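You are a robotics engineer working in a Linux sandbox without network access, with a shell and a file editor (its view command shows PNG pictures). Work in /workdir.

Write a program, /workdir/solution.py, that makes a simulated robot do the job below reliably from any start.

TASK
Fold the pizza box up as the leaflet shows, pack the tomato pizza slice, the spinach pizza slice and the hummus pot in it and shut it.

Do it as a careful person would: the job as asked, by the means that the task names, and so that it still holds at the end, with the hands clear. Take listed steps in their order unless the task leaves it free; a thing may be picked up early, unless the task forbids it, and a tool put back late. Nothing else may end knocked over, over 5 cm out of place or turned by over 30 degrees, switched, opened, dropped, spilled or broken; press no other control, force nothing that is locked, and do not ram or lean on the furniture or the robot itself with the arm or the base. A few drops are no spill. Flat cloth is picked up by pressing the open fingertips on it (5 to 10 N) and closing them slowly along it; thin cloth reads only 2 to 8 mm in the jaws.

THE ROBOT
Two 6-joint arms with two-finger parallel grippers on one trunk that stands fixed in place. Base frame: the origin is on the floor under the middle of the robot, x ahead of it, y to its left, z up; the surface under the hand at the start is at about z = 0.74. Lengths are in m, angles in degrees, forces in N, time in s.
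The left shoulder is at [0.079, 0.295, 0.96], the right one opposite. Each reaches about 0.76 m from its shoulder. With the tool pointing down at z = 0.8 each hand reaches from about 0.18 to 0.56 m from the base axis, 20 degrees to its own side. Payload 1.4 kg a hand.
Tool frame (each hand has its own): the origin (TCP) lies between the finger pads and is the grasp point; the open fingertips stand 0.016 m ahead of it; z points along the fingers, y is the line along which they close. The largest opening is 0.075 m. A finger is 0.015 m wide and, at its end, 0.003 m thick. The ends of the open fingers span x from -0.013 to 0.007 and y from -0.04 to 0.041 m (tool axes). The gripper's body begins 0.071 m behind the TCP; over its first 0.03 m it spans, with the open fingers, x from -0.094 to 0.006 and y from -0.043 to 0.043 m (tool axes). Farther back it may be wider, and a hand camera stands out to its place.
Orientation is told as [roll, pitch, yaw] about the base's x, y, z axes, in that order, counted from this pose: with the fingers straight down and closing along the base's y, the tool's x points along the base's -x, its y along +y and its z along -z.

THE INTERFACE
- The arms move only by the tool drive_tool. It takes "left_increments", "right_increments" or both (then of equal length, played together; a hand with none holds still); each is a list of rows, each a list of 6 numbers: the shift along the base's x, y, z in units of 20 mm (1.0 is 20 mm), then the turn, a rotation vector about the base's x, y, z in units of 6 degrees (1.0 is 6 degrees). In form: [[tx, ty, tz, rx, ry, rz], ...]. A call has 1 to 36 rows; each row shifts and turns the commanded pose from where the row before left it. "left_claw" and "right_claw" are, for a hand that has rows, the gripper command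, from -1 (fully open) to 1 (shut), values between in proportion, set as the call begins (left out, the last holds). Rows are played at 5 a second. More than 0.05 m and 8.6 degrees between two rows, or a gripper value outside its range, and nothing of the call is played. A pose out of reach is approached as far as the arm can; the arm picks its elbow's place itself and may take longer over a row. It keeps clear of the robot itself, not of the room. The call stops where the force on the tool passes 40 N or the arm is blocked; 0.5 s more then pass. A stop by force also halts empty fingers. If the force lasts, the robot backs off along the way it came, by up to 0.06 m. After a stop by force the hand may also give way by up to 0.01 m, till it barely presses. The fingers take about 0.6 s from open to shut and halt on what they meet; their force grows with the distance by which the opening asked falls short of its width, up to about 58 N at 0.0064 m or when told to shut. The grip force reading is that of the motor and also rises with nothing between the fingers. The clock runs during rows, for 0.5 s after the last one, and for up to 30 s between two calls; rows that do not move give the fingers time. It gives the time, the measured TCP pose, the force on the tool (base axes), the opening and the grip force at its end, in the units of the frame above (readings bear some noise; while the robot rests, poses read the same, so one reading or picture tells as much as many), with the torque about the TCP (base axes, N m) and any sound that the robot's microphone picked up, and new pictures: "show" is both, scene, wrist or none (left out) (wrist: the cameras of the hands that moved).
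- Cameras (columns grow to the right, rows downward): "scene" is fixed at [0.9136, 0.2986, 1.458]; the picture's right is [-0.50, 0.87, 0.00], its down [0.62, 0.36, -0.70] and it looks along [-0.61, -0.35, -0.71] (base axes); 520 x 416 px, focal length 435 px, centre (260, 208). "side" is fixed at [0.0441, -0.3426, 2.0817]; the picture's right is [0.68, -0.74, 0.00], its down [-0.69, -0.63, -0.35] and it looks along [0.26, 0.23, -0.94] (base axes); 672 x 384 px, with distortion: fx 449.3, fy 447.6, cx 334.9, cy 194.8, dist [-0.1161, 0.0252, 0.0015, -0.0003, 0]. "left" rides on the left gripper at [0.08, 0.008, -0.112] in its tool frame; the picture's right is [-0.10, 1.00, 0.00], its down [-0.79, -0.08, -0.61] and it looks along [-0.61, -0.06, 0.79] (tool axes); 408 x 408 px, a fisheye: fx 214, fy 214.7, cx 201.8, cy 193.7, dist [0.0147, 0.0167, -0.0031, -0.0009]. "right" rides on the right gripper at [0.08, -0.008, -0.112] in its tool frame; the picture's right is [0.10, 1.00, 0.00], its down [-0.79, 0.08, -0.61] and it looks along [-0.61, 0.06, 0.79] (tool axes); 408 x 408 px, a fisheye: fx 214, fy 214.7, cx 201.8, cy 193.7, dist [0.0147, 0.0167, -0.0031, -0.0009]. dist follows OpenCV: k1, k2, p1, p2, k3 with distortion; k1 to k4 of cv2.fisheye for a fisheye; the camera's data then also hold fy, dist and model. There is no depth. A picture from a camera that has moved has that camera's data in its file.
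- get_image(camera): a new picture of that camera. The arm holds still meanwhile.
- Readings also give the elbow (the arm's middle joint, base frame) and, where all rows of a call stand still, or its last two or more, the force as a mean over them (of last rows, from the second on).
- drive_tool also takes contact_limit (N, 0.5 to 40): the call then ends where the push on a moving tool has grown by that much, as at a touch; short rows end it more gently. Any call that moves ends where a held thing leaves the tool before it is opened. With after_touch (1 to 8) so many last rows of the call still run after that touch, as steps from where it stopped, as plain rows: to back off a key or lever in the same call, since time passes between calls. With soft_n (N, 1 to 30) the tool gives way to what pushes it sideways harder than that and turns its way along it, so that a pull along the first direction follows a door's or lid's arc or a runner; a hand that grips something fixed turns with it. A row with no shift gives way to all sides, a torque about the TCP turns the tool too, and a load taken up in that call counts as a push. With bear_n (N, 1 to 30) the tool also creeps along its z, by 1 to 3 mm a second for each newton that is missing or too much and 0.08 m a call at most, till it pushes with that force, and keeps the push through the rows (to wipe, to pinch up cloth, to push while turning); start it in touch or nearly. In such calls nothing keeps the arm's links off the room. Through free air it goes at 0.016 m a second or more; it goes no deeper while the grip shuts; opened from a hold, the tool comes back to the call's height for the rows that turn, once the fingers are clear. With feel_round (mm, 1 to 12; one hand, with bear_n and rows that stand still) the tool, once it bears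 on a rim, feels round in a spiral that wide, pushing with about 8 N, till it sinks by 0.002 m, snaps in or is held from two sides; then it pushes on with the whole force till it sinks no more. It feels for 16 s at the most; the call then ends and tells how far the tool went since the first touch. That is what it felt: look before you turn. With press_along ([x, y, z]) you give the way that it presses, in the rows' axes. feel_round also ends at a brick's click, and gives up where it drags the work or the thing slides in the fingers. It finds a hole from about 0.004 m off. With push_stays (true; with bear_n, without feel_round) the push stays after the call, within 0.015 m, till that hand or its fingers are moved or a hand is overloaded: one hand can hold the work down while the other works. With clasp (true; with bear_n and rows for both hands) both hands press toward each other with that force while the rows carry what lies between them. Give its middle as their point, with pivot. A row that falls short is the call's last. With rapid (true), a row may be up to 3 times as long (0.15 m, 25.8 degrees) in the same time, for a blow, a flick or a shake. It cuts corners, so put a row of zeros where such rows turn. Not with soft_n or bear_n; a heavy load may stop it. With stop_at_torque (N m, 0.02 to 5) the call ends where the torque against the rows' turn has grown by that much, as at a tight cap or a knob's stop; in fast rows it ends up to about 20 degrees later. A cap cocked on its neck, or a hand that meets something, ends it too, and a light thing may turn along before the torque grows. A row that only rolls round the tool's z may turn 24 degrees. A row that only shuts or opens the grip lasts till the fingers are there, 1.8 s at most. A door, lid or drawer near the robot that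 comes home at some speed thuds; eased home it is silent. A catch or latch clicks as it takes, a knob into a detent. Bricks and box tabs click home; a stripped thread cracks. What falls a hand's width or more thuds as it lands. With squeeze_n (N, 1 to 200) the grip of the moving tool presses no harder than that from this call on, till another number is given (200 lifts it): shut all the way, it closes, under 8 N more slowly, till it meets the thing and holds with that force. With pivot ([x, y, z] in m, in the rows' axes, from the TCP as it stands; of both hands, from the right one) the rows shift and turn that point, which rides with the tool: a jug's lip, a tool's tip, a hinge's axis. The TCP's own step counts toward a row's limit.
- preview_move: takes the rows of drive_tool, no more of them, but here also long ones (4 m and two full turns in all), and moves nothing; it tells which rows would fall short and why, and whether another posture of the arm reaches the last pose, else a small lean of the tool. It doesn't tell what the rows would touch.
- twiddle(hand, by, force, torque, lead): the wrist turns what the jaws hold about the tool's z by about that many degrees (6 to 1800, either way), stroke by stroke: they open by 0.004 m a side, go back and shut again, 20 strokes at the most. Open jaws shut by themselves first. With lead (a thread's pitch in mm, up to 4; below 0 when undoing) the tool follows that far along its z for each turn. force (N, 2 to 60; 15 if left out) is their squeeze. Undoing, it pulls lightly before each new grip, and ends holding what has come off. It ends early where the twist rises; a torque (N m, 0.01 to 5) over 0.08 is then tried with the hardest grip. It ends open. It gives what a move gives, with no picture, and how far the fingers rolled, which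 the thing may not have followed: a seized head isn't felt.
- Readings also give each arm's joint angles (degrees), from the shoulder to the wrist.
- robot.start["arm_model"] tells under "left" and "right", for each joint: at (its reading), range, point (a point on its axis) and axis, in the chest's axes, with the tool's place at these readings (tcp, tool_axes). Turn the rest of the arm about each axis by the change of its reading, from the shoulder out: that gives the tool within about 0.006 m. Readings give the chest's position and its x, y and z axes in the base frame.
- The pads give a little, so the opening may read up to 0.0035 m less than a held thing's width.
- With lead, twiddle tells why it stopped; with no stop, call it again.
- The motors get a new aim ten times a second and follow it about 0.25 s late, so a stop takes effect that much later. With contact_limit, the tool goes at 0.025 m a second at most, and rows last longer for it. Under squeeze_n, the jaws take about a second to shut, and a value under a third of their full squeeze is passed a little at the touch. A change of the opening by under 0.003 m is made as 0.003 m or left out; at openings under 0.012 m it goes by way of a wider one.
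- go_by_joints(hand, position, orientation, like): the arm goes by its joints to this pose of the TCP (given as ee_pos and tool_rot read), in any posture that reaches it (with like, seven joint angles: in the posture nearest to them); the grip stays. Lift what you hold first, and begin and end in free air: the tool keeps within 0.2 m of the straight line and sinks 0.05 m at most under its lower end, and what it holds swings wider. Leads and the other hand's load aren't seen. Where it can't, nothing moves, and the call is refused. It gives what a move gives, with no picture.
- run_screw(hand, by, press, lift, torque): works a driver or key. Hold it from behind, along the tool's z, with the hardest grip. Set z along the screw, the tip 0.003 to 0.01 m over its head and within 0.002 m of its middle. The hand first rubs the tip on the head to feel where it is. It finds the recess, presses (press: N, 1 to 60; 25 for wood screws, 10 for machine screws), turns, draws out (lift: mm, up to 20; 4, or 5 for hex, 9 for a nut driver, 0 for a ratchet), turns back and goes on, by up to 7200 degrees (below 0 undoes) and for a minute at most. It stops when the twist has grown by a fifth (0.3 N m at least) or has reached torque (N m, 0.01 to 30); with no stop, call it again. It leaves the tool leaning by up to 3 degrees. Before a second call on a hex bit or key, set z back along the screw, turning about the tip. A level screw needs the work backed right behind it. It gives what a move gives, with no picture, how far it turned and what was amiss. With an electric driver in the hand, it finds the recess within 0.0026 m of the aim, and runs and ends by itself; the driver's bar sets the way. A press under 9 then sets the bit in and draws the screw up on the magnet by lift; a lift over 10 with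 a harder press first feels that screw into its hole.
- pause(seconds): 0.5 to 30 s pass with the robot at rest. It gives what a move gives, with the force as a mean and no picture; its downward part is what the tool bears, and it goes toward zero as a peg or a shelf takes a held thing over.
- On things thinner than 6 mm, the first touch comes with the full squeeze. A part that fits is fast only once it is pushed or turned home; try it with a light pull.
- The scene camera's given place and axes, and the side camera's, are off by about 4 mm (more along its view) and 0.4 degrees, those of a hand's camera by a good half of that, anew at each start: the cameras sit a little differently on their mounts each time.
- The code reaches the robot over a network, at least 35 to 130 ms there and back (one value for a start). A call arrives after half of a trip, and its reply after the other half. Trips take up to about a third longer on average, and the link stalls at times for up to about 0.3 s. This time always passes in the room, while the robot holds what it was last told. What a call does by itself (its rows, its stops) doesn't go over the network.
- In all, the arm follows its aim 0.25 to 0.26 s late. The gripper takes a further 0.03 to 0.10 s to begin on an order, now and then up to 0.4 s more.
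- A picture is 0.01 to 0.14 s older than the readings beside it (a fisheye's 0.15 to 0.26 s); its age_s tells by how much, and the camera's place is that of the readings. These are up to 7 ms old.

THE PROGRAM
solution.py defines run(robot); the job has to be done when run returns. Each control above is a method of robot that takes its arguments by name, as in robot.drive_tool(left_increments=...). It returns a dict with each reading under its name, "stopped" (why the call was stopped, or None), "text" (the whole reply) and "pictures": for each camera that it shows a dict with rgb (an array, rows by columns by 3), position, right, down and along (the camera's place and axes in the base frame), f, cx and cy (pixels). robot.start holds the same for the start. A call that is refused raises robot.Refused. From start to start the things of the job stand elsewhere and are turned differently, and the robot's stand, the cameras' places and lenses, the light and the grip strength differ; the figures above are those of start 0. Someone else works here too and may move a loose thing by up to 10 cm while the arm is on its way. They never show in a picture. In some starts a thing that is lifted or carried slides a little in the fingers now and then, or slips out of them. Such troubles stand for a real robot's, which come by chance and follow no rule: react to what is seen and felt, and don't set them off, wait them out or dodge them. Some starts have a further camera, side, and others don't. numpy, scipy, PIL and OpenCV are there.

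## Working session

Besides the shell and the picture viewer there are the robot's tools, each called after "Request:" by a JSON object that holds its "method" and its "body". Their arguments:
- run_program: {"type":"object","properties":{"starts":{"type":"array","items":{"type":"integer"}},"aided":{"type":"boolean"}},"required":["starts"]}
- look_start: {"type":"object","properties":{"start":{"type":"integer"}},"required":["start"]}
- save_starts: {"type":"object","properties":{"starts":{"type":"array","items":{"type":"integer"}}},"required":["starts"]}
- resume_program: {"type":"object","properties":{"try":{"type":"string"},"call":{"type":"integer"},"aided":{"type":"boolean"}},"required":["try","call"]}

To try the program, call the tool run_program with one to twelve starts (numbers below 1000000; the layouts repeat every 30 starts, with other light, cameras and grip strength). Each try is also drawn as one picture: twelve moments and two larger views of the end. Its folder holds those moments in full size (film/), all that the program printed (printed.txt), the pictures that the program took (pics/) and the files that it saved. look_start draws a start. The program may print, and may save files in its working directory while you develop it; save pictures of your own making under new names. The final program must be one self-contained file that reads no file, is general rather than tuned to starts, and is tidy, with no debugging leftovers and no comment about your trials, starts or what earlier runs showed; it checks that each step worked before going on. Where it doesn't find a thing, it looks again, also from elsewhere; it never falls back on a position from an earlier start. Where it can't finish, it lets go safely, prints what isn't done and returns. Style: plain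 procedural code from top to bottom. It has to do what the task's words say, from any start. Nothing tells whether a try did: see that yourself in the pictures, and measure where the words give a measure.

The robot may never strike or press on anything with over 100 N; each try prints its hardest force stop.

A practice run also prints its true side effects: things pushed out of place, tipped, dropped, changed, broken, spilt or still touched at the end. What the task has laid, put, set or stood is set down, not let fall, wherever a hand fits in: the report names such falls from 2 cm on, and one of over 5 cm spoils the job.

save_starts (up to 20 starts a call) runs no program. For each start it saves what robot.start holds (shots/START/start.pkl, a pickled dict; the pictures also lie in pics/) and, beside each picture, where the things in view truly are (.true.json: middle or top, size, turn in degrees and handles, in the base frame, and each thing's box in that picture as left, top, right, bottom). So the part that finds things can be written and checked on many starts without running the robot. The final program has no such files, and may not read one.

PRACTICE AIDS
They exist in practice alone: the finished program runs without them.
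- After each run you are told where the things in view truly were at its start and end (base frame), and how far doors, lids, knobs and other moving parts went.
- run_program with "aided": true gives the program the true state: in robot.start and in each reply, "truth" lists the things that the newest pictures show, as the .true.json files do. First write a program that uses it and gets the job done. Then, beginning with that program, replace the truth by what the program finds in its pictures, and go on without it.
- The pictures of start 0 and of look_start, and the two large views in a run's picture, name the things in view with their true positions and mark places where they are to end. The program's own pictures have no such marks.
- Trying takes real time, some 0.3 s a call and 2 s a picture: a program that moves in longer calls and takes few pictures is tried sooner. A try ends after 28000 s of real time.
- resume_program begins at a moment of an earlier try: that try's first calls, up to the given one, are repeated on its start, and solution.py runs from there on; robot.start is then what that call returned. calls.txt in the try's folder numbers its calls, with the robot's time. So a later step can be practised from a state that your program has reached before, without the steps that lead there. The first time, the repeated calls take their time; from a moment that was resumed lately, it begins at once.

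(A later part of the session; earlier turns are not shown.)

```bash
cd /workdir && wc -l src/*.py && cat src/f_fold.py
```

```text
   163 src/a_geom.py
   424 src/b_track.py
   367 src/c_arm.py
   299 src/d_see.py
   244 src/dev.py
   176 src/e_place.py
   416 src/f_fold.py
   407 src/g_pack.py
   131 src/h_shut.py
    68 src/i_main.py
  2695 total
from e_place import *


# ---------------------------------------------------------------- folding the box

SIDES, WINGS = ("near side", "far side"), ("far wing", "near wing")
EARS = ("far back ear", "near back ear", "near front ear", "far front ear")
LATCHED = {"top": 82.0, "inner": 97.0, **dict.fromkeys(("front", *SIDES, *EARS[2:]), 89.5)}
STARTED = 9                                            # degrees from which a finger can push a panel up by its edge


def ray(angle):
    return np.array([cosd(angle), sind(angle)])


def sprung_back(angle):
    return max(0.0, 0.64 * (angle - 17))


def crease_frame(name, along):
    """In the box's frame: x runs out over the flat panel and y along its crease. Also the panel's length and width (mm)."""
    _, point, axis, outline = PANELS[name]
    C = pose(point + np.abs(axis) * along / 1000, np.stack([np.cross([0, 0, 1.0], axis), -axis, [0, 0, 1]], 1))
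    length, width = np.ptp(outline @ C[:2, :2], axis=0) * 1000
    return C, length - 2.8 * (name == "inner"), width


def first_lift(name, along, inside):
    """Start a flat panel: pinch it from so many mm inside its crease to its edge, and roll the hand over the inner finger."""
    C, length, _ = crease_frame(name, along)
    yaw = max((90, -90), key=lambda yaw: min(8, joint_room("right", spot(apply(C, mm(22, 0, 30)) * 1000, facing(yaw)), STEADY)))
    axes = turn(2.3 * C[:3, 1]) @ facing(yaw * abs(C[0, 0]))
    inner, wide, clear = -np.sign(axes[:, 1] @ C[:3, 0]), length + 15, 9 + length * sind(world["angles"][name])
    trail = []  # dev

    def at(z, jaws=wide):
        return spot(apply(C, mm(-inside, 0, z + 1.3)) * 1000, axes, (0, inner * jaws / 2, 16))

    def down(press):
        """The push is leant a little, to where the arm yields less."""
        J = forward("right", true_joints("right"))[1][:3]
        return press * (28 * J @ (J[2] / STIFFNESS) * [1, 1, 0] @ world["box"][:3, :3] - [0, 0, 1])

    approach("right", at(clear + 18), jaws=wide, squeeze_n=200)
    look("right")
    if (world["box"] @ C)[0, 3] < world["near edge"] + 0.01:
        raise Halted("the crease is not over the table")
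    move("right", at(clear + 12), at(clear), step=0.008)
    settle("right", at(clear))
    world["play"][name] = 3.0
    move("right", at(0), step=0.003, push=(0, 0, 0))
    follow("right", [at(0)] * 3, (0, 0, -12))
    follow("right", [at(0, wide - 13 * min(1, k / 4)) for k in range(7)], (0, 0, -12), jaws=0, squeeze_n=9)
    T = true_pose("right")
    follow("right", [T] * 4, down(24))
    follow("right", [T] * 2, down(24), jaws=0, squeeze_n=17)
    T = inverse(world["box"]) @ true_pose("right")
    print(f"pinched {opening('right') - length:.1f}, inner finger at", (apply(inverse(C) @ T, mm(0, inner * opening("right") / 2, 16)) * 1000).round(1))
    pivot, angle = apply(T, mm(0, inner * opening("right") / 2, 16)) * 1000, 0
    while angle < 42 and opening("right") > 0.6 * length:
        finger = (0, inner * opening("right") / 2, 16)
        follow("right", [spot(pivot, turn(-C[:3, 1] * (angle + k)) @ T[:3, :3], finger) for k in (2, 4, 6)],
               down(24 - 0.3 * max(0, angle - 12)), finger)
        angle += 6
        trail.append(round(opening("right") - length, 1))  # dev
    print("rolled", trail)
    world["angles"][name] += sprung_back(angle - 6 * (opening("right") < 0.6 * length))
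    world["play"][name] = 1.0
    T = true_pose("right")
    follow("right", [T] * 3 + [raised(T, z) for z in (2, 4, 6)], jaws=opening("right") + 8, squeeze_n=200)
    play("right", [world["right"]["command"]] * 2, WIDEST)
    move("right", T @ pose([0, 0, -0.045]), at(70))


def start_panel(name, along, stage):
    for inside in (5, 7.5, 3):
        if world["angles"][name] < STARTED:
            place_box(stage)
            park("left")
            first_lift(name, along, inside)


def sweep(name, along, axes, top):
    """With the outer finger, push a started panel over to an angle from which it springs back to where it belongs."""
    C, length, width = crease_frame(name, along)
    finger = (7 * (abs(axes[2, 0]) > 0.1), np.sign(axes[:, 1] @ C[:3, 0]) * WIDEST / 2, 16)
    axes, start, bias = turn(4 * C[:3, 1]) @ axes, world["angles"][name], 0.0
    edge = length * ray(start) + 1.3 * ray(start - 90)
    lap = min(14.0, edge[1])                           # how far the fingertip reaches down past the edge
    grip = min(3.8, 1.5 + 2.5 * cosd(start))

    def at(out, up):
        return spot(apply(C, mm(out + bias, 0, up)) * 1000, axes, finger)

    def here():
        return apply(inverse(C), where("right", finger) / 1000)[::2] * 1000 - [bias, 0]

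    def state():
        """The panel's angle as the fingertip tells it, and how far from the crease that bears on it."""
        out, up = here()
        if out > 1.3:
            return np.degrees(np.arctan2(up + lap, out) + 1.3 / length), np.clip(up if out < 8 else length, length - lap - 6, length - lap)
        return np.degrees(np.arctan2(up, out) + 1.3 / np.hypot(out, up)), np.hypot(out, up)

    def place(angle, lever):
        return 1.3 * ray(angle - 90) + (length * ray(angle) - [0, lap] if angle < 90 else lever * ray(angle))

    def force(angle, lever, extra):
        moment = 0.88 * width * ramp(angle - start, -4, 17 + 0.56 * start) + 150 * (name in SIDES) * ramp(angle, 133, 142)
        if angle >= 90:
            return (moment / lever + extra) * ray(angle + 90) - ray(angle) * np.clip(1 + 0.4 * (lever - length + 10), 0.5, 3)
        inward = max(moment / length / max(sind(angle), 0.85), grip * (angle < 60)) + extra * max(sind(angle), 0.65)
        return np.array([-1, np.clip(((moment / length + extra) / inward - sind(angle)) / max(cosd(angle), 0.5), -0.3, 0.3)]) * inward

    def go(places, forces, fade):
        follow("right", [at(*p) for p in places], np.array(forces) @ C[:3, [0, 2]].T, finger, fade=fade)

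    touch = edge - [0, lap]
    approach("right", at(edge[0] + 13, 70), jaws=WIDEST, squeeze_n=200)
    look("right")
    move("right", at(*edge + [13, 10]), step=0.01)
    settle("right", at(*edge + [13, 10]), 2)
    move("right", at(*touch + [12, 1]), step=0.005, push=(0, 0, 0))
    expect(name, start, 90)
    go([touch + [max(0, 12 - 3 * k), 0] for k in range(9)], [(-grip * ramp(k, 3, 6), 0) for k in range(9)], 1)
    if start < 35:
        correct("right", raised(true_pose("right"), max(0, -here()[1])), true_joints("right"))
        bias = np.clip(here()[0] - edge[0], -6, 3)
    extra, checks = 0.8, [70, 115] * (name in WINGS)
    for _ in range(40):
        if checks and (state()[0] > checks[0] or extra > 3):
            track(**{name: state()[0]})
            look("right", shift=0.005)
            checks, bias = checks[1:], 0.0
            print("felt", state())
            expect(name, start, 90)
        angle, lever = state()
        if angle > top - 2 or extra > 4.4:
            break
        step = np.clip(0.6 * (top - angle), 4, 11)
        angles = angle + step * np.array([0.33, 0.67, 1])
        go([place(a, lever) for a in angles], [force(a, lever, extra) for a in angles], 2)
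        DEV['peek'] and peek("right", f"felt {state()[0]:.0f} here {here()} extra {extra:.1f}", finger)
        extra = np.clip(0.95 * extra + 0.07 * (0.8 * step - state()[0] + angle), -2, 4.5)
    angle, lever = state()
    print(f"swept to {angle:.0f} lever {lever:.0f} extra {extra:.1f}")
    angles = np.linspace(angle, max(sprung_back(angle) - 2, 60), 7)[1:]
    go([place(a, lever) for a in angles], [force(a, lever, 0) * share for a, share in zip(angles, np.linspace(0.6, 0, 6))], 1)
    (out, up), bias = place(angles[-1], lever), 0.0
    move("right", at(out + 12, up + 6), at(out + 14, 90), step=0.01)
    expect(name, sprung_back(angle), 25)


def raise_side(name, stage, lifts, hold, tilt):
    for panel in lifts:
        start_panel(panel, 0, stage)
    if STARTED <= world["angles"][name] < 84:
        place_box(stage)
        approach("right", spot((-110 if "near" in name else 110, -100, 110), facing(90, 28)))
        press_down("left", *hold, facing(0, -35, tilt), 25)
        sweep(name, -35, facing(90, 28), 155 if world["angles"][name] < 60 else 162)
        for end in ("front", "back"):
            expect(name.replace("side", end + " ear"), -20, 25)
        look("right")
        let_up("left")
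    return world["angles"][name] >= 84 and min(world["angles"][panel] for panel in lifts) >= STARTED


def raise_near_side():
    return raise_side("near side", "start", ["near side"], (0, 60), 12)


def raise_far_side():
    return raise_side("far side", "sides", ["far side", "inner"], (-45, 50), 0)


def twist_ear(name):
    """Pinch an ear from above and turn it in about its crease."""
    out, ahead = 1 if "far" in name else -1, 1 if "front" in name else -1
    lever, side = 44 if out > 0 else 33, PANELS[name][0]

    def at(angle, z, aside=0.0):
        way = ahead * (90 + out * angle)
        return spot((out * (91.5 + aside) + lever * cosd(way), ahead * 78.3 + lever * sind(way), z), facing(way - 180 * (out > 0)))

    for start in np.arange(max(world["angles"][name], -25), 91, 3):
        aside = 36 * cosd(world["angles"][side]) + lever * sind(start - world["angles"][name]) / max(cosd(start), 0.5)
        if joint_room("right", at(start, 60)) > 4 and (start > 12 or trunk_gap(apply(at(start, 31, aside), hand_points(50))) > 0):
            break
    approach("right", at(start, 68, aside), jaws=50, squeeze_n=200)
    look("right")
    move("right", at(start, 32, aside), step=0.01)
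    settle("right", at(start, 31, aside), 2)
    expect(name, start, 90)
    follow("right", [at(start, 31, aside * share) for share in (1, 1, 1, 0.7, 0.4, 0, 0)], jaws=0, squeeze_n=16)
    for a, b in ((start, 110), (110, 162), (162, 92)):
        follow("right", [at(angle, 31) for angle in np.linspace(a, b, int(abs(b - a) / 7) + 2)[1:]])
    follow("right", [at(92, 31)] * 3, jaws=20, squeeze_n=200)
    move("right", at(92, 100))
    expect(name, 84, 25)
    look("right", shift=0.005)


def fold_ears():
    place_box("ears")
    approach("right", spot((0, -130, 120), facing(45)))
    press_down("left", 55, 172, facing(0, -42), 16)
    for name in EARS:
        if world["angles"][name] < 74:
            twist_ear(name)
    approach("right", spot((-10, -35, 110), facing(0, 17)))
    let_up("left")
    world["angles"].update(inner=10.0, top=-2.0)
    return min(world["angles"][name] for name in EARS) >= 74


def wall_top(angle):
    """Where the front wall's upper crease is (v, z) at this angle of the wall."""
    return np.array([81.5, 1.3]) + 49.1 * ray(angle)


def expect_front(wall, bend):
    for name, angle in (("front", wall), ("top", bend / 2), ("inner", bend / 2)):
        expect(name, angle, 20)


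def scoop():
    """Get the fingertips under the inner wall's edge and lift the whole front of the blank."""
    def at(v, z):
        return spot((-10, v, z), facing(0, -30))

    approach("left", at(196, 30), jaws=0, squeeze_n=200)
    look("left")
    move("left", at(196, 5), step=0.008)
    settle("left", at(196, 3), 2)
    expect_front(38, 22)
    for way in ([(196, 3, 0, 0), (183, 2.5, -1, 0), (179, 15, -1.5, 0), (174, 29, -2, 0), (168, 39.5, -2.3, 0)],
                [(168, 39.5, -2, 0), (152, 56, -2.5, 0), (130, 70, -2.5, 0), (105, 79, -2.5, -0.5), (85, 81, -2.5, -1)]):
        extra = np.zeros(3)
        for rows in stretches(way, 4):
            extra = steer("left", [at(*row[:2]) for row in rows], np.c_[np.zeros(4), rows[:, 2:]], extra=extra)
    follow("left", [at(*row) for row in np.linspace((95, 84), (150, 100), 5)])
    move("left", spot((-30, 120, 125), facing(0, -5, 15)))
    look("left", "right")


def prebend(short):
    """Clamp the inner wall and the wall's top, so many mm short of the front wall, and bend them over against that."""
    def at(wall, slope, back=0):
        return spot((-10 - 0.27 * back, *(wall_top(wall) + (short + back) * ray(slope))), facing(0, slope - 90, 15))

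    def now():
        return world["angles"]["front"], world["angles"]["front"] + front_bend()

    approach("left", at(*now(), 70), jaws=36, squeeze_n=200)
    look("left")
    wall, slope = now()
    move("left", at(wall, slope), step=0.01)
    settle("left", at(wall, slope))
    expect_front(23, 70)
    peek("left", "in")
    follow("left", [at(wall, slope)] * 5, jaws=0)
    peek("left", "clamped")
    way = [(wall, slope, 2), (0.6 * wall, 0.6 * slope + 40, 6), (0.25 * wall, 100, 9), (2, 112, 11), (2, 117, 12), (12, 108, 3), (27, 98, -1)]
    for rows in stretches(way, 5):
        if where("left")[2] < wall_top(wall)[1] + short + 16:
            follow("left", [at(*row[:2]) for row in rows], [(0, *(row[2] * ray(row[0] - 90))) for row in rows])
            peek("left", f"{rows[-1, :2]}")
    stay("left", 3, jaws=36)
    move("left", true_pose("left") @ pose([0, 0, -0.07]), spot((-30, 120, 125), facing(0, -5, 15)))
    look("left", "right")


def roll():
    """With the outer finger, stand the front wall up; with the other, turn the inner wall down and squeeze it home."""
    def at(v, z, lean, jaws):
        return spot((-10, v, z), facing(0, -lean, 15), (0, jaws / 2, 16))

    def behind(wall):
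        return wall_top(wall) - 11 * ray(wall) + (1.3 + 8 * sind(max(0, 50 - wall))) * ray(wall - 90)

    def astride(bend):
        """One fingertip behind the standing wall, the other on the inner wall: place, lean, opening and the push needed."""
        v, z = wall_top(88) + 6.8 * ray(88 + min(0.72 * bend, 92)) + 33 * ray(88 + bend) + 1.3 * ray(bend)
        low, load = min(z, np.interp(bend, [60, 110], [38, 33])), ramp(bend - bent, 0, 55)
        return 85, low, np.degrees(np.arctan2(z - low, 85 - v)), np.hypot(z - low, 85 - v), 3.2 * load - 4.4, -6 * load

    start, bent = world["angles"]["front"], min(front_bend(), 85)
    first = astride(max(bent - 12, 50))
    approach("left", at(*behind(start) + [55, 58], 40, WIDEST), jaws=WIDEST, squeeze_n=200)
    look("left")
    move("left", at(*behind(start) + [10, -2], 40, WIDEST), step=0.01)
    expect_front(50, 95)
    way = [(*behind(start) + [10, -2], 40, WIDEST, 0, 0)]
    way += [(*behind(wall), np.interp(wall, [start, 88], [40, first[2]]), WIDEST, *ray(wall + 90) * np.interp(wall, [start, 75, 88], [0.5, 4, 4.4]))
            for wall in np.linspace(start, 88, 6)[1:]]
    way += [(*first[:3], jaws, *first[4:]) for jaws in np.linspace(WIDEST, first[3], 4)[1:]]
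    way += [astride(bend) for bend in np.linspace(max(bent - 12, 50), 128, 6)[1:]] + [(85, z, 0, 36, -1, -7) for z in (20, 11, 10)]
    extra = np.zeros(3)
    for rows in stretches(way, 4):
        finger = (0, rows[-1, 3] / 2, 16)
        extra = 0.7 * steer("left", [at(*row[:4]) for row in rows], np.c_[np.zeros(4), rows[:, 4:]], finger, extra, 0.35, jaws=rows[-1, 3])
        peek("left", f"{rows[-1, :4].round()}", finger)
        if where("left", finger)[2] > rows[-1, 1] + 16:
            break
    height = where("left")[2]
    for squeeze in (15, 26, 36, 46, 58):
        if height < 25 and opening("left") > 11:
            follow("left", [spot((-10, 76, height), facing(tilt=15))] * 6, jaws=0, squeeze_n=squeeze)
            peek("left", f"squeeze {squeeze}")
    home = height < 25 and 5 < opening("left") < 11
    for squeeze in (26, 20, 15, 11) if home else ():
        follow("left", [spot((-10, 77, where("left")[2]), facing(tilt=15))] * 5, (0, 0, -13), jaws=0, squeeze_n=squeeze)
        peek("left", f"ease {squeeze}")
    stay("left", 4, jaws=36 if home else WIDEST, squeeze_n=200)
    move("left", raised(true_pose("left"), 75) @ pose([0, 0, -0.015]))
    return home


def seat():
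    """Press the front wall's top down so that the tabs go into their slots."""
    def at(z):
        return spot((0, 78, z), facing(90, 8))

    approach("right", at(95), jaws=60, squeeze_n=200)
    look("right")
    move("right", at(61), step=0.01)
    settle("right", at(60))
    move("right", at(54), step=0.003, push=(0, 0, 0))
    for press in (7, 14, 21):
        follow("right", [at(53)] * 4, (0, 0, -press))
        peek("right", f"press {press}")
    let_up("right", 110)
    look("right")


def fold_front():
    if front_bend() < 165:
        place_box("front")
        approach("left", spot((0, 190, 110), facing(0, -30)))
        press_down("right", -10, -35, facing(0, 17), 22)
        if world["angles"]["front"] < 15:
            scoop()
        short = 3.5
        for _ in range(3):
            before = front_bend()
            if before < 58 and world["angles"]["front"] + before > 30:
                prebend(short)
                short += 3 if front_bend() < before + 10 else -2.5
        world["heard"] = ""
        if front_bend() >= 50 and roll():
            world["angles"].update(LATCHED)
            world["doubts"] = {}
        else:
            look("left", "right")
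        let_up("right")
    if front_bend() >= 165:
        park("left")
        seat()
    if world["heard"].count("click") >= 2:
        world["angles"].update(LATCHED)
        world["play"].update(dict.fromkeys(LATCHED, 0.05))
    return front_bend() >= 165 and world["heard"].count("click") >= 2


def raise_lid_parts():
    for name, along, stage in (("near wing", -220, "near wing"), ("far wing", -220, "lid"), ("flap", 0, "lid")):
        start_panel(name, along, stage)
    place_box("lid")
    approach("right", spot((60, -260, 110), facing(90, 12)))
    press_down("left", 0, -58, facing(0, -20), 26)
    for name, pull in zip(WINGS, (2.5, -2.5)):
        for top, enough in ((163, 88), (168, 88), (169, 86)):
            if STARTED <= world["angles"][name] < enough:
                brace("left", (pull, 0, -26))
                sweep(name, -187, facing(90, 12), top)
                look("right", shift=0.004)
    if STARTED <= world["angles"]["flap"] < 32:
        brace("left", (0, -2, -26))
        sweep("flap", 0, facing(), 100)
        look("right", shift=0.004)
    let_up("left")
    return min(world["angles"][name] for name in WINGS) >= 84 and world["angles"]["flap"] >= 32


def raise_back():
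    """Take the lid by its flap and swing it up, taut, so that the back wall folds; then bend the flap in."""
    crease = (0, 0, 30)

    def at(angle, lean, back=0):
        return spot((-20, -81.5 - 202.7 * cosd(angle), 1.3 + 202.7 * sind(angle)), facing(0, lean, 30), (0, 0, 30 + back))

    start = world["angles"]["back"] + 0.76 * world["angles"]["lid"]
    lean = np.interp(start, [0, 45], [15, -5])
    approach("right", at(start, lean, 80), 105 + 3 * start, jaws=66, squeeze_n=200)
    look("right")
    move("right", at(start, lean, 2), step=0.01)
    settle("right", at(start, lean, 1), 2)
    follow("right", [at(start, lean)] * 8, jaws=0, squeeze_n=30)
    for name, angle in (("back", 40), ("lid", 2), ("flap", 45)):
        expect(name, angle, 15)
    way = [(start, lean, 4, 0)] + [row for row in [(20, 8, 4, 0.6), (45, -2, 4, 0.9), (70, -12, 4, 1)] if row[0] > start + 5]
    for rows in stretches(way + [(97, -22, 4, 1.2), (97, -22, 4, 1.2), (70, -28, 2, 0), (48, -52, 2, -1), (48, -25, 1, -0.5), (48, -5, 0, 0)], 9):
        if opening("right") > 1.2:
            follow("right", [at(*row[:2]) for row in rows], [(0, *(pull * ray(180 - a) + lift * ray(90 - a))) for a, _, pull, lift in rows], crease)
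    stay("right", 3, jaws=60, squeeze_n=200)
    move("right", true_pose("right") @ pose([0, 0, -0.06]))
    look("right")


def stand_back():
    place_box("lid")
    press_down("left", 0, -10, facing(0, -27, 8), 18)
    raise_back()
    let_up("left")
    return world["angles"]["back"] >= 28
```

```bash
cd /workdir && cat src/i_main.py && cat src/e_place.py
```

```text
from h_shut import *


# ---------------------------------------------------------------- the job

def clear_hands():
    """Let go of the box, and take both hands up and away; one that is hindered waits for the other."""
    def ease(hand):
        stay(hand, 4, jaws=opening(hand) + 12 if opening(hand) > 1 else None, squeeze_n=200)

    def withdraw(hand):
        if where(hand)[2] < 150:
            move(hand, true_pose(hand) @ pose([0, 0, -0.04]))
        park(hand)

    hands = sorted(HANDS, key=lambda hand: -world[hand]["push"][2])
    for action in (ease, withdraw):
        waiting = hands * 3
        while waiting:
            hand = waiting.pop(0)
            try:
                action(hand)
                waiting = [other for other in waiting if other != hand]
            except (Halted, world["robot"].Refused):
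                pass


def look_all_round():
    """See how the box stands, from one place after another."""
    for x, y in ((0.3, 0.12), (0.36, 0.04), (0.26, 0.2)):
        move("left", over_table(x, y, 0.98, 15), jaws=WIDEST, step=0.03)
        try:
            look("left", "right", *world["cameras"], shift=0.15)
            return
        except Halted:
            pass
    raise NotDone("the box was lost from sight")


def until_done(step, creases, failure, tries=6):
    """A step works on these creases. It does what is still missing of it, and tells whether it is then seen to be done."""
    for _ in range(tries):
        try:
            if step():
                return
        except Halted:
            clear_hands()
            for name in creases:
                expect(name, world["angles"][name], 50)
            look_all_round()
    raise NotDone(failure)


def run(robot):
    start_arms(robot)
    try:
        survey()
        until_done(raise_near_side, SIDES[:1], "the near side wall is not up")
        until_done(raise_far_side, SIDES[1:], "the far side wall is not up")
        until_done(fold_ears, EARS, "the ears are not folded in")
        until_done(fold_front, ("front", "top", "inner"), "the front wall is not rolled over and latched")
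        until_done(raise_lid_parts, (*WINGS, "flap"), "the lid's wings and flap are not up")
        until_done(stand_back, ("back", "lid", "flap"), "the back wall is not up")
        until_done(pack_next, (), "not all of the food is packed", 12)
        until_done(shut_lid, ("back", "lid", "flap"), "the lid is not shut")
    except (NotDone, Halted, robot.Refused) as trouble:
        print("Not done:", trouble)
    clear_hands()
from d_see import *


# ---------------------------------------------------------------- holding the box and sliding it to where it can be worked on

TRUNK = 0.187                                          # m: the least x for any part of a hand; more when it bears down
FOLLOWS = 0.8                                          # the share of a drag under the fingertips that the blank goes along


def press_down(hand, u, v, axes, press, jaws=0):
    """Set the fingertips on a flat part of the box and bear down on it."""
    approach(hand, spot((u, v, 95), axes), jaws=jaws, squeeze_n=200)
    look(hand)
    move(hand, spot((u, v, 15), axes))
    settle(hand, spot((u, v, 15), axes), 2)
    move(hand, spot((u, v, 4.5), axes), step=0.004, push=(0, 0, 0))
    follow(hand, [spot((u, v, 4.5), axes)] * 4, (0, 0, -press / 2))
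    brace(hand, (0, 0, -press))
    if np.linalg.norm(where(hand) - (u, v, 4)) > 20:
        raise Halted("the hand did not come down on the box")


def brace(hand, force):
    lean_on(hand, wrench(true_pose(hand), TIP, force))


def let_up(hand, height=100):
    T = true_pose(hand)
    follow(hand, [T] * 4 + [raised(T, 3), raised(T, 8)])
    move(hand, lifted(T, height))


def park(hand, **options):
    goal = over_table(0.3, 0.25 if hand == "left" else -0.28, 0.98, 15)
    if np.linalg.norm(true_pose(hand)[:3, 3] - goal[:3, 3]) > 0.02:
        approach(hand, goal, 225 if world["angles"]["back"] > 20 else 130, **options)


def hand_points(jaws):
    """Points on the outside of a hand, in the tool's frame."""
    side = np.array([(7, jaws / 2 + 3, 16), (7, jaws / 2 + 24, -55), (7, 43, -100), (-94, 43, -100), (-94, 43, -65), (-8, jaws / 2 + 3, 16)])
    face = np.linspace(side[[0, 5]], [(-14, jaws / 2 + 24, -55), (-38, jaws / 2 + 22, -55)], 6)
    camera = [(x, 20, z) for x in (66, 94) for z in (-98, -126)] + [(50, 5, -135), (25, 5, -155)]
    points = np.vstack([*np.linspace(side, np.roll(side, 1, 0), 6, endpoint=False), *face, camera, (-44, 40, -170), (-44, 45, -220)])
    return np.vstack([points, points * [1, -1, 1]]) / 1000


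def trunk_gap(points):
    return 1000 * (points[points[:, 2] < 0.88, 0].min(initial=1) - TRUNK)


def clearance(things, points):
    """How many mm these points keep from the other things and from the wall."""
    return 1000 * min(things.query(points, distance_upper_bound=0.05)[0].min(), 0.05, points[:, 1].min() - world["wall"])


# For each stage: the best place for the box (x, y, heading), a point of it that the table has to bear,
# and the hands' hardest poses there (hand, fingertips, yaw, lean, tilt, jaws).
STATIONS = {
    "start": ((0.38, -0.135, 8), (-104, 0), [
        ("right", (-114, 0, 0), 90, 0, 0, 50), ("right", (-110, 0, 20), 90, 0, -42, 50), ("right", (-117, -35, 5), 90, 28, 0, 75),
        ("left", (0, 60, 3), 0, -35, 12, 0), ("left", (0, 60, 95), 0, -35, 12, 0)]),
    "sides": ((0.38, -0.135, 8), (-60, 50), [
        ("right", (121, 0, 0), -90, 0, 0, 64), ("right", (121, 0, 40), -90, 0, 0, 64),
        ("right", (0, 166, 0), 0, 0, 0, 62), ("right", (0, 166, 40), 0, 0, 0, 62),
        ("right", (118, -35, 5), 90, 28, 0, 75), ("right", (-91, 0, 30), 90, 0, 0, 40), ("left", (-45, 50, 3), 0, -35, 0, 0)]),
    "ears": ((0.38, -0.135, 8), (-50, 0), [
        ("right", (88, 122, 31), -75, 0, 0, 50), ("right", (88, 122, 70), -75, 0, 0, 50), ("right", (100, -122, 70), 90, 0, 0, 50),
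        ("right", (-92, -111, 31), -90, 0, 0, 50), ("right", (-100, 111, 31), 90, 0, 0, 50), ("right", (77, 36, 31), 72, 0, 0, 0),
        ("left", (55, 172, 3), 0, -42, 0, 0)]),
    "front": ((0.38, -0.135, 8), (-45, 80), [
        ("left", (-10, 197, 2), 0, -30, 0, 0), ("left", (-10, 130, 5), 0, 27, 15, 0), ("left", (-10, 104, 35), 0, -40, 15, 75),
        ("left", (-10, 68, 25), 0, 0, 15, 36), ("left", (-10, 78, 100), 0, 0, 15, 36), ("left", (-10, 110, 105), 0, 5, 15, 36),
        ("right", (0, 78, 95), 90, 8, 0, 60), ("right", (-10, -35, 3), 0, 17, 0, 0)]),
    "near wing": ((0.38, -0.05, 6), (-104, -220), [
        ("right", (-105, -220, 18), 90, 0, -42, 42), ("right", (-107, -220, 0), 90, 0, 0, 42), ("right", (-107, -220, 95), 90, 0, 0, 42)]),
    "lid": ((0.38, -0.05, 6), (-75, -220), [
        ("right", (112, -220, 0), 90, 0, 0, 54), ("right", (112, -220, 40), 90, 0, 0, 54),
        ("right", (0, -309, 0), 0, 0, 0, 75), ("right", (-105, -187, 5), 90, 12, 0, 75), ("right", (-54, -304, 80), 0, 15, 30, 66),
        ("right", (-20, -57, 215), 0, -22, 30, 0), ("right", (-20, -210, 160), 0, -52, 30, 0),
        ("left", (0, -58, 3), 0, -20, 0, 0), ("left", (0, -58, 95), 0, -20, 0, 0), ("left", (0, -10, 3), 0, -27, 8, 0)]),
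    "pack": ((0.38, -0.05, 6), (-70, 0), [
        ("left", (-21, -38, 5), 0, 0, 21, 55), ("left", (-21, -38, 75), 0, 0, 7, 55), ("left", (55, 16, 5), 0, 0, 23, 60),
        ("left", (55, 16, 75), 0, 0, 23, 60)]),
    "shut": ((0.38, -0.05, 6), (-70, 0), [
        ("right", (0, -285, 205), 0, 15, 0, 0), ("right", (0, -280, 105), 0, 20, 0, 0), ("right", (0, -138, 90), 0, 45, 0, 75),
        ("right", (0, -38, 48), 0, 10, 0, 75), ("left", (0, 110, 38), 0, -33, 8, 0), ("left", (0, 70, 70), 0, -20, 8, 0)]),
}


def station_cost(stage, box, things, enough):
    """How ill a place for the box suits a stage: too near to things, the wall or the table's edge, or out of reach."""
    _, borne, poses = STATIONS[stage]
    edges, now = box_points(box), box_points(world["box"])
    way = np.vstack([box_points(T) for T in between(world["box"], box, 0.015, 5)])
    short = [3 * (10 - clearance(things, edges)), 4 * (min(6, clearance(things, now)) - clearance(things, way)),
             1000 * (edges[:, 0].max() - world["far limit"]), 12 - 1000 * (apply(box, mm(*borne, 0))[0] - world["near edge"])]
    cost = (np.maximum(0, short) ** 2).sum() / 2
    for hand, point, yaw, lean, tilt, jaws in poses:
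        if cost < enough:
            T = spot(point, facing(yaw, lean, tilt), frame=box)
            points = apply(T, hand_points(jaws))
            cost += max(0, 2.5 * (10 - clearance(things, points)), 30 * (point[2] < 4) - trunk_gap(points)) ** 2 / 2
            cost += min(100, max(0, 4 - joint_room(hand, T)) ** 2 + max(0, STEADY - posture(hand, T)[2]) ** 2 / 20)
    return cost


def room_needed(stage, box):
    """A search tree of the points that the box and the hands take up at a stage."""
    hands = [apply(spot(point, facing(*axes), frame=box), hand_points(jaws)) for _, point, *axes, jaws in STATIONS[stage][2]]
    return cKDTree(np.vstack([box_points(T) for T in between(world["box"], box, 0.015, 5)] + hands))


def choose_station(stage, things):
    """The place for the box that suits a stage best, and its cost; where it stands, unless another is clearly better."""
    best, scale = STATIONS[stage][0], (0.025, 0.035, 7)
    spins = np.arange(-6, 5) * 4.0 if wall_stands() else heading(world["box"]) - best[2]
    steps = np.stack(np.meshgrid(np.arange(-6, 10) * 0.01, np.arange(-12, 10) * 0.0125, spins), -1).reshape(-1, 3)
    chosen = world["box"]
    steps = np.vstack([steps, np.r_[chosen[:2, 3], heading(chosen)] - best])
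    costs = ((steps / scale)[:, :2 + wall_stands()] ** 2).sum(1)
    least = 0.8 * costs[-1] + station_cost(stage, chosen, things, np.inf) - 3
    for k in np.argsort(costs):
        if costs[k] < least:
            x, y, angle = best + steps[k]
            box = pose([x, y, TABLE], turn([0, 0, angle]))
            cost = costs[k] + station_cost(stage, box, things, least - costs[k])
            if cost < least:
                chosen, least = box, cost
    return chosen, least


def wall_stands():
    return world["angles"]["near side"] > 70


def carry_box(goal):
    """Pinch the near side wall and take the box to another place."""
    def at(z):
        return spot((-91.5 - 36 * cosd(world["angles"]["near side"]), 0, z), facing(90))

    approach("right", at(90), jaws=40, squeeze_n=200)
    look("right")
    move("right", at(31), step=0.01)
    settle("right", at(30), 2)
    follow("right", [at(30)] * 5, jaws=0, squeeze_n=40)
    grip = inverse(world["box"]) @ true_pose("right")
    try:
        follow("right", [T @ grip for T in between(world["box"], goal, 0.008, 2.5)])
        settle("right", goal @ grip, 2)
    finally:
        world["box"] = level(true_pose("right") @ inverse(grip))
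    stay("right", 3, jaws=40, squeeze_n=200)
    move("right", lifted(true_pose("right"), 110))
    look("right", *world["cameras"], shift=0.008)


def slide_blank(goal):
    """Slide the flat blank along under the fingertips; it follows them only in part, and does not turn."""
    press_down("right", -20, -25, facing(0, 0, 12), 8)
    T, way = true_pose("right"), (goal - world["box"])[:3, 3]
    follow("right", between(T, pose(way / FOLLOWS) @ T, 0.003), 3.3 * unit(way) @ world["box"][:3, :3] - [0, 0, 8], fade=1)
    world["box"] = level(pose((true_pose("right") - T)[:3, 3] * FOLLOWS) @ world["box"])
    let_up("right", 130)
    look("right", *world["cameras"], shift=0.005 + 0.3 * np.linalg.norm(way))


def place_box(stage):
    for _ in range(5):
        goal, cost = choose_station(stage, obstacles())
        if cost > 40 and make_room(stage, cost):
            continue
        if np.linalg.norm(pose_error(goal, world["box"]) * [1, 1, 1, 0.2, 0.2, 0.2]) < 0.008:
            break
        park("left")
        (carry_box if wall_stands() else slide_blank)(goal)
```

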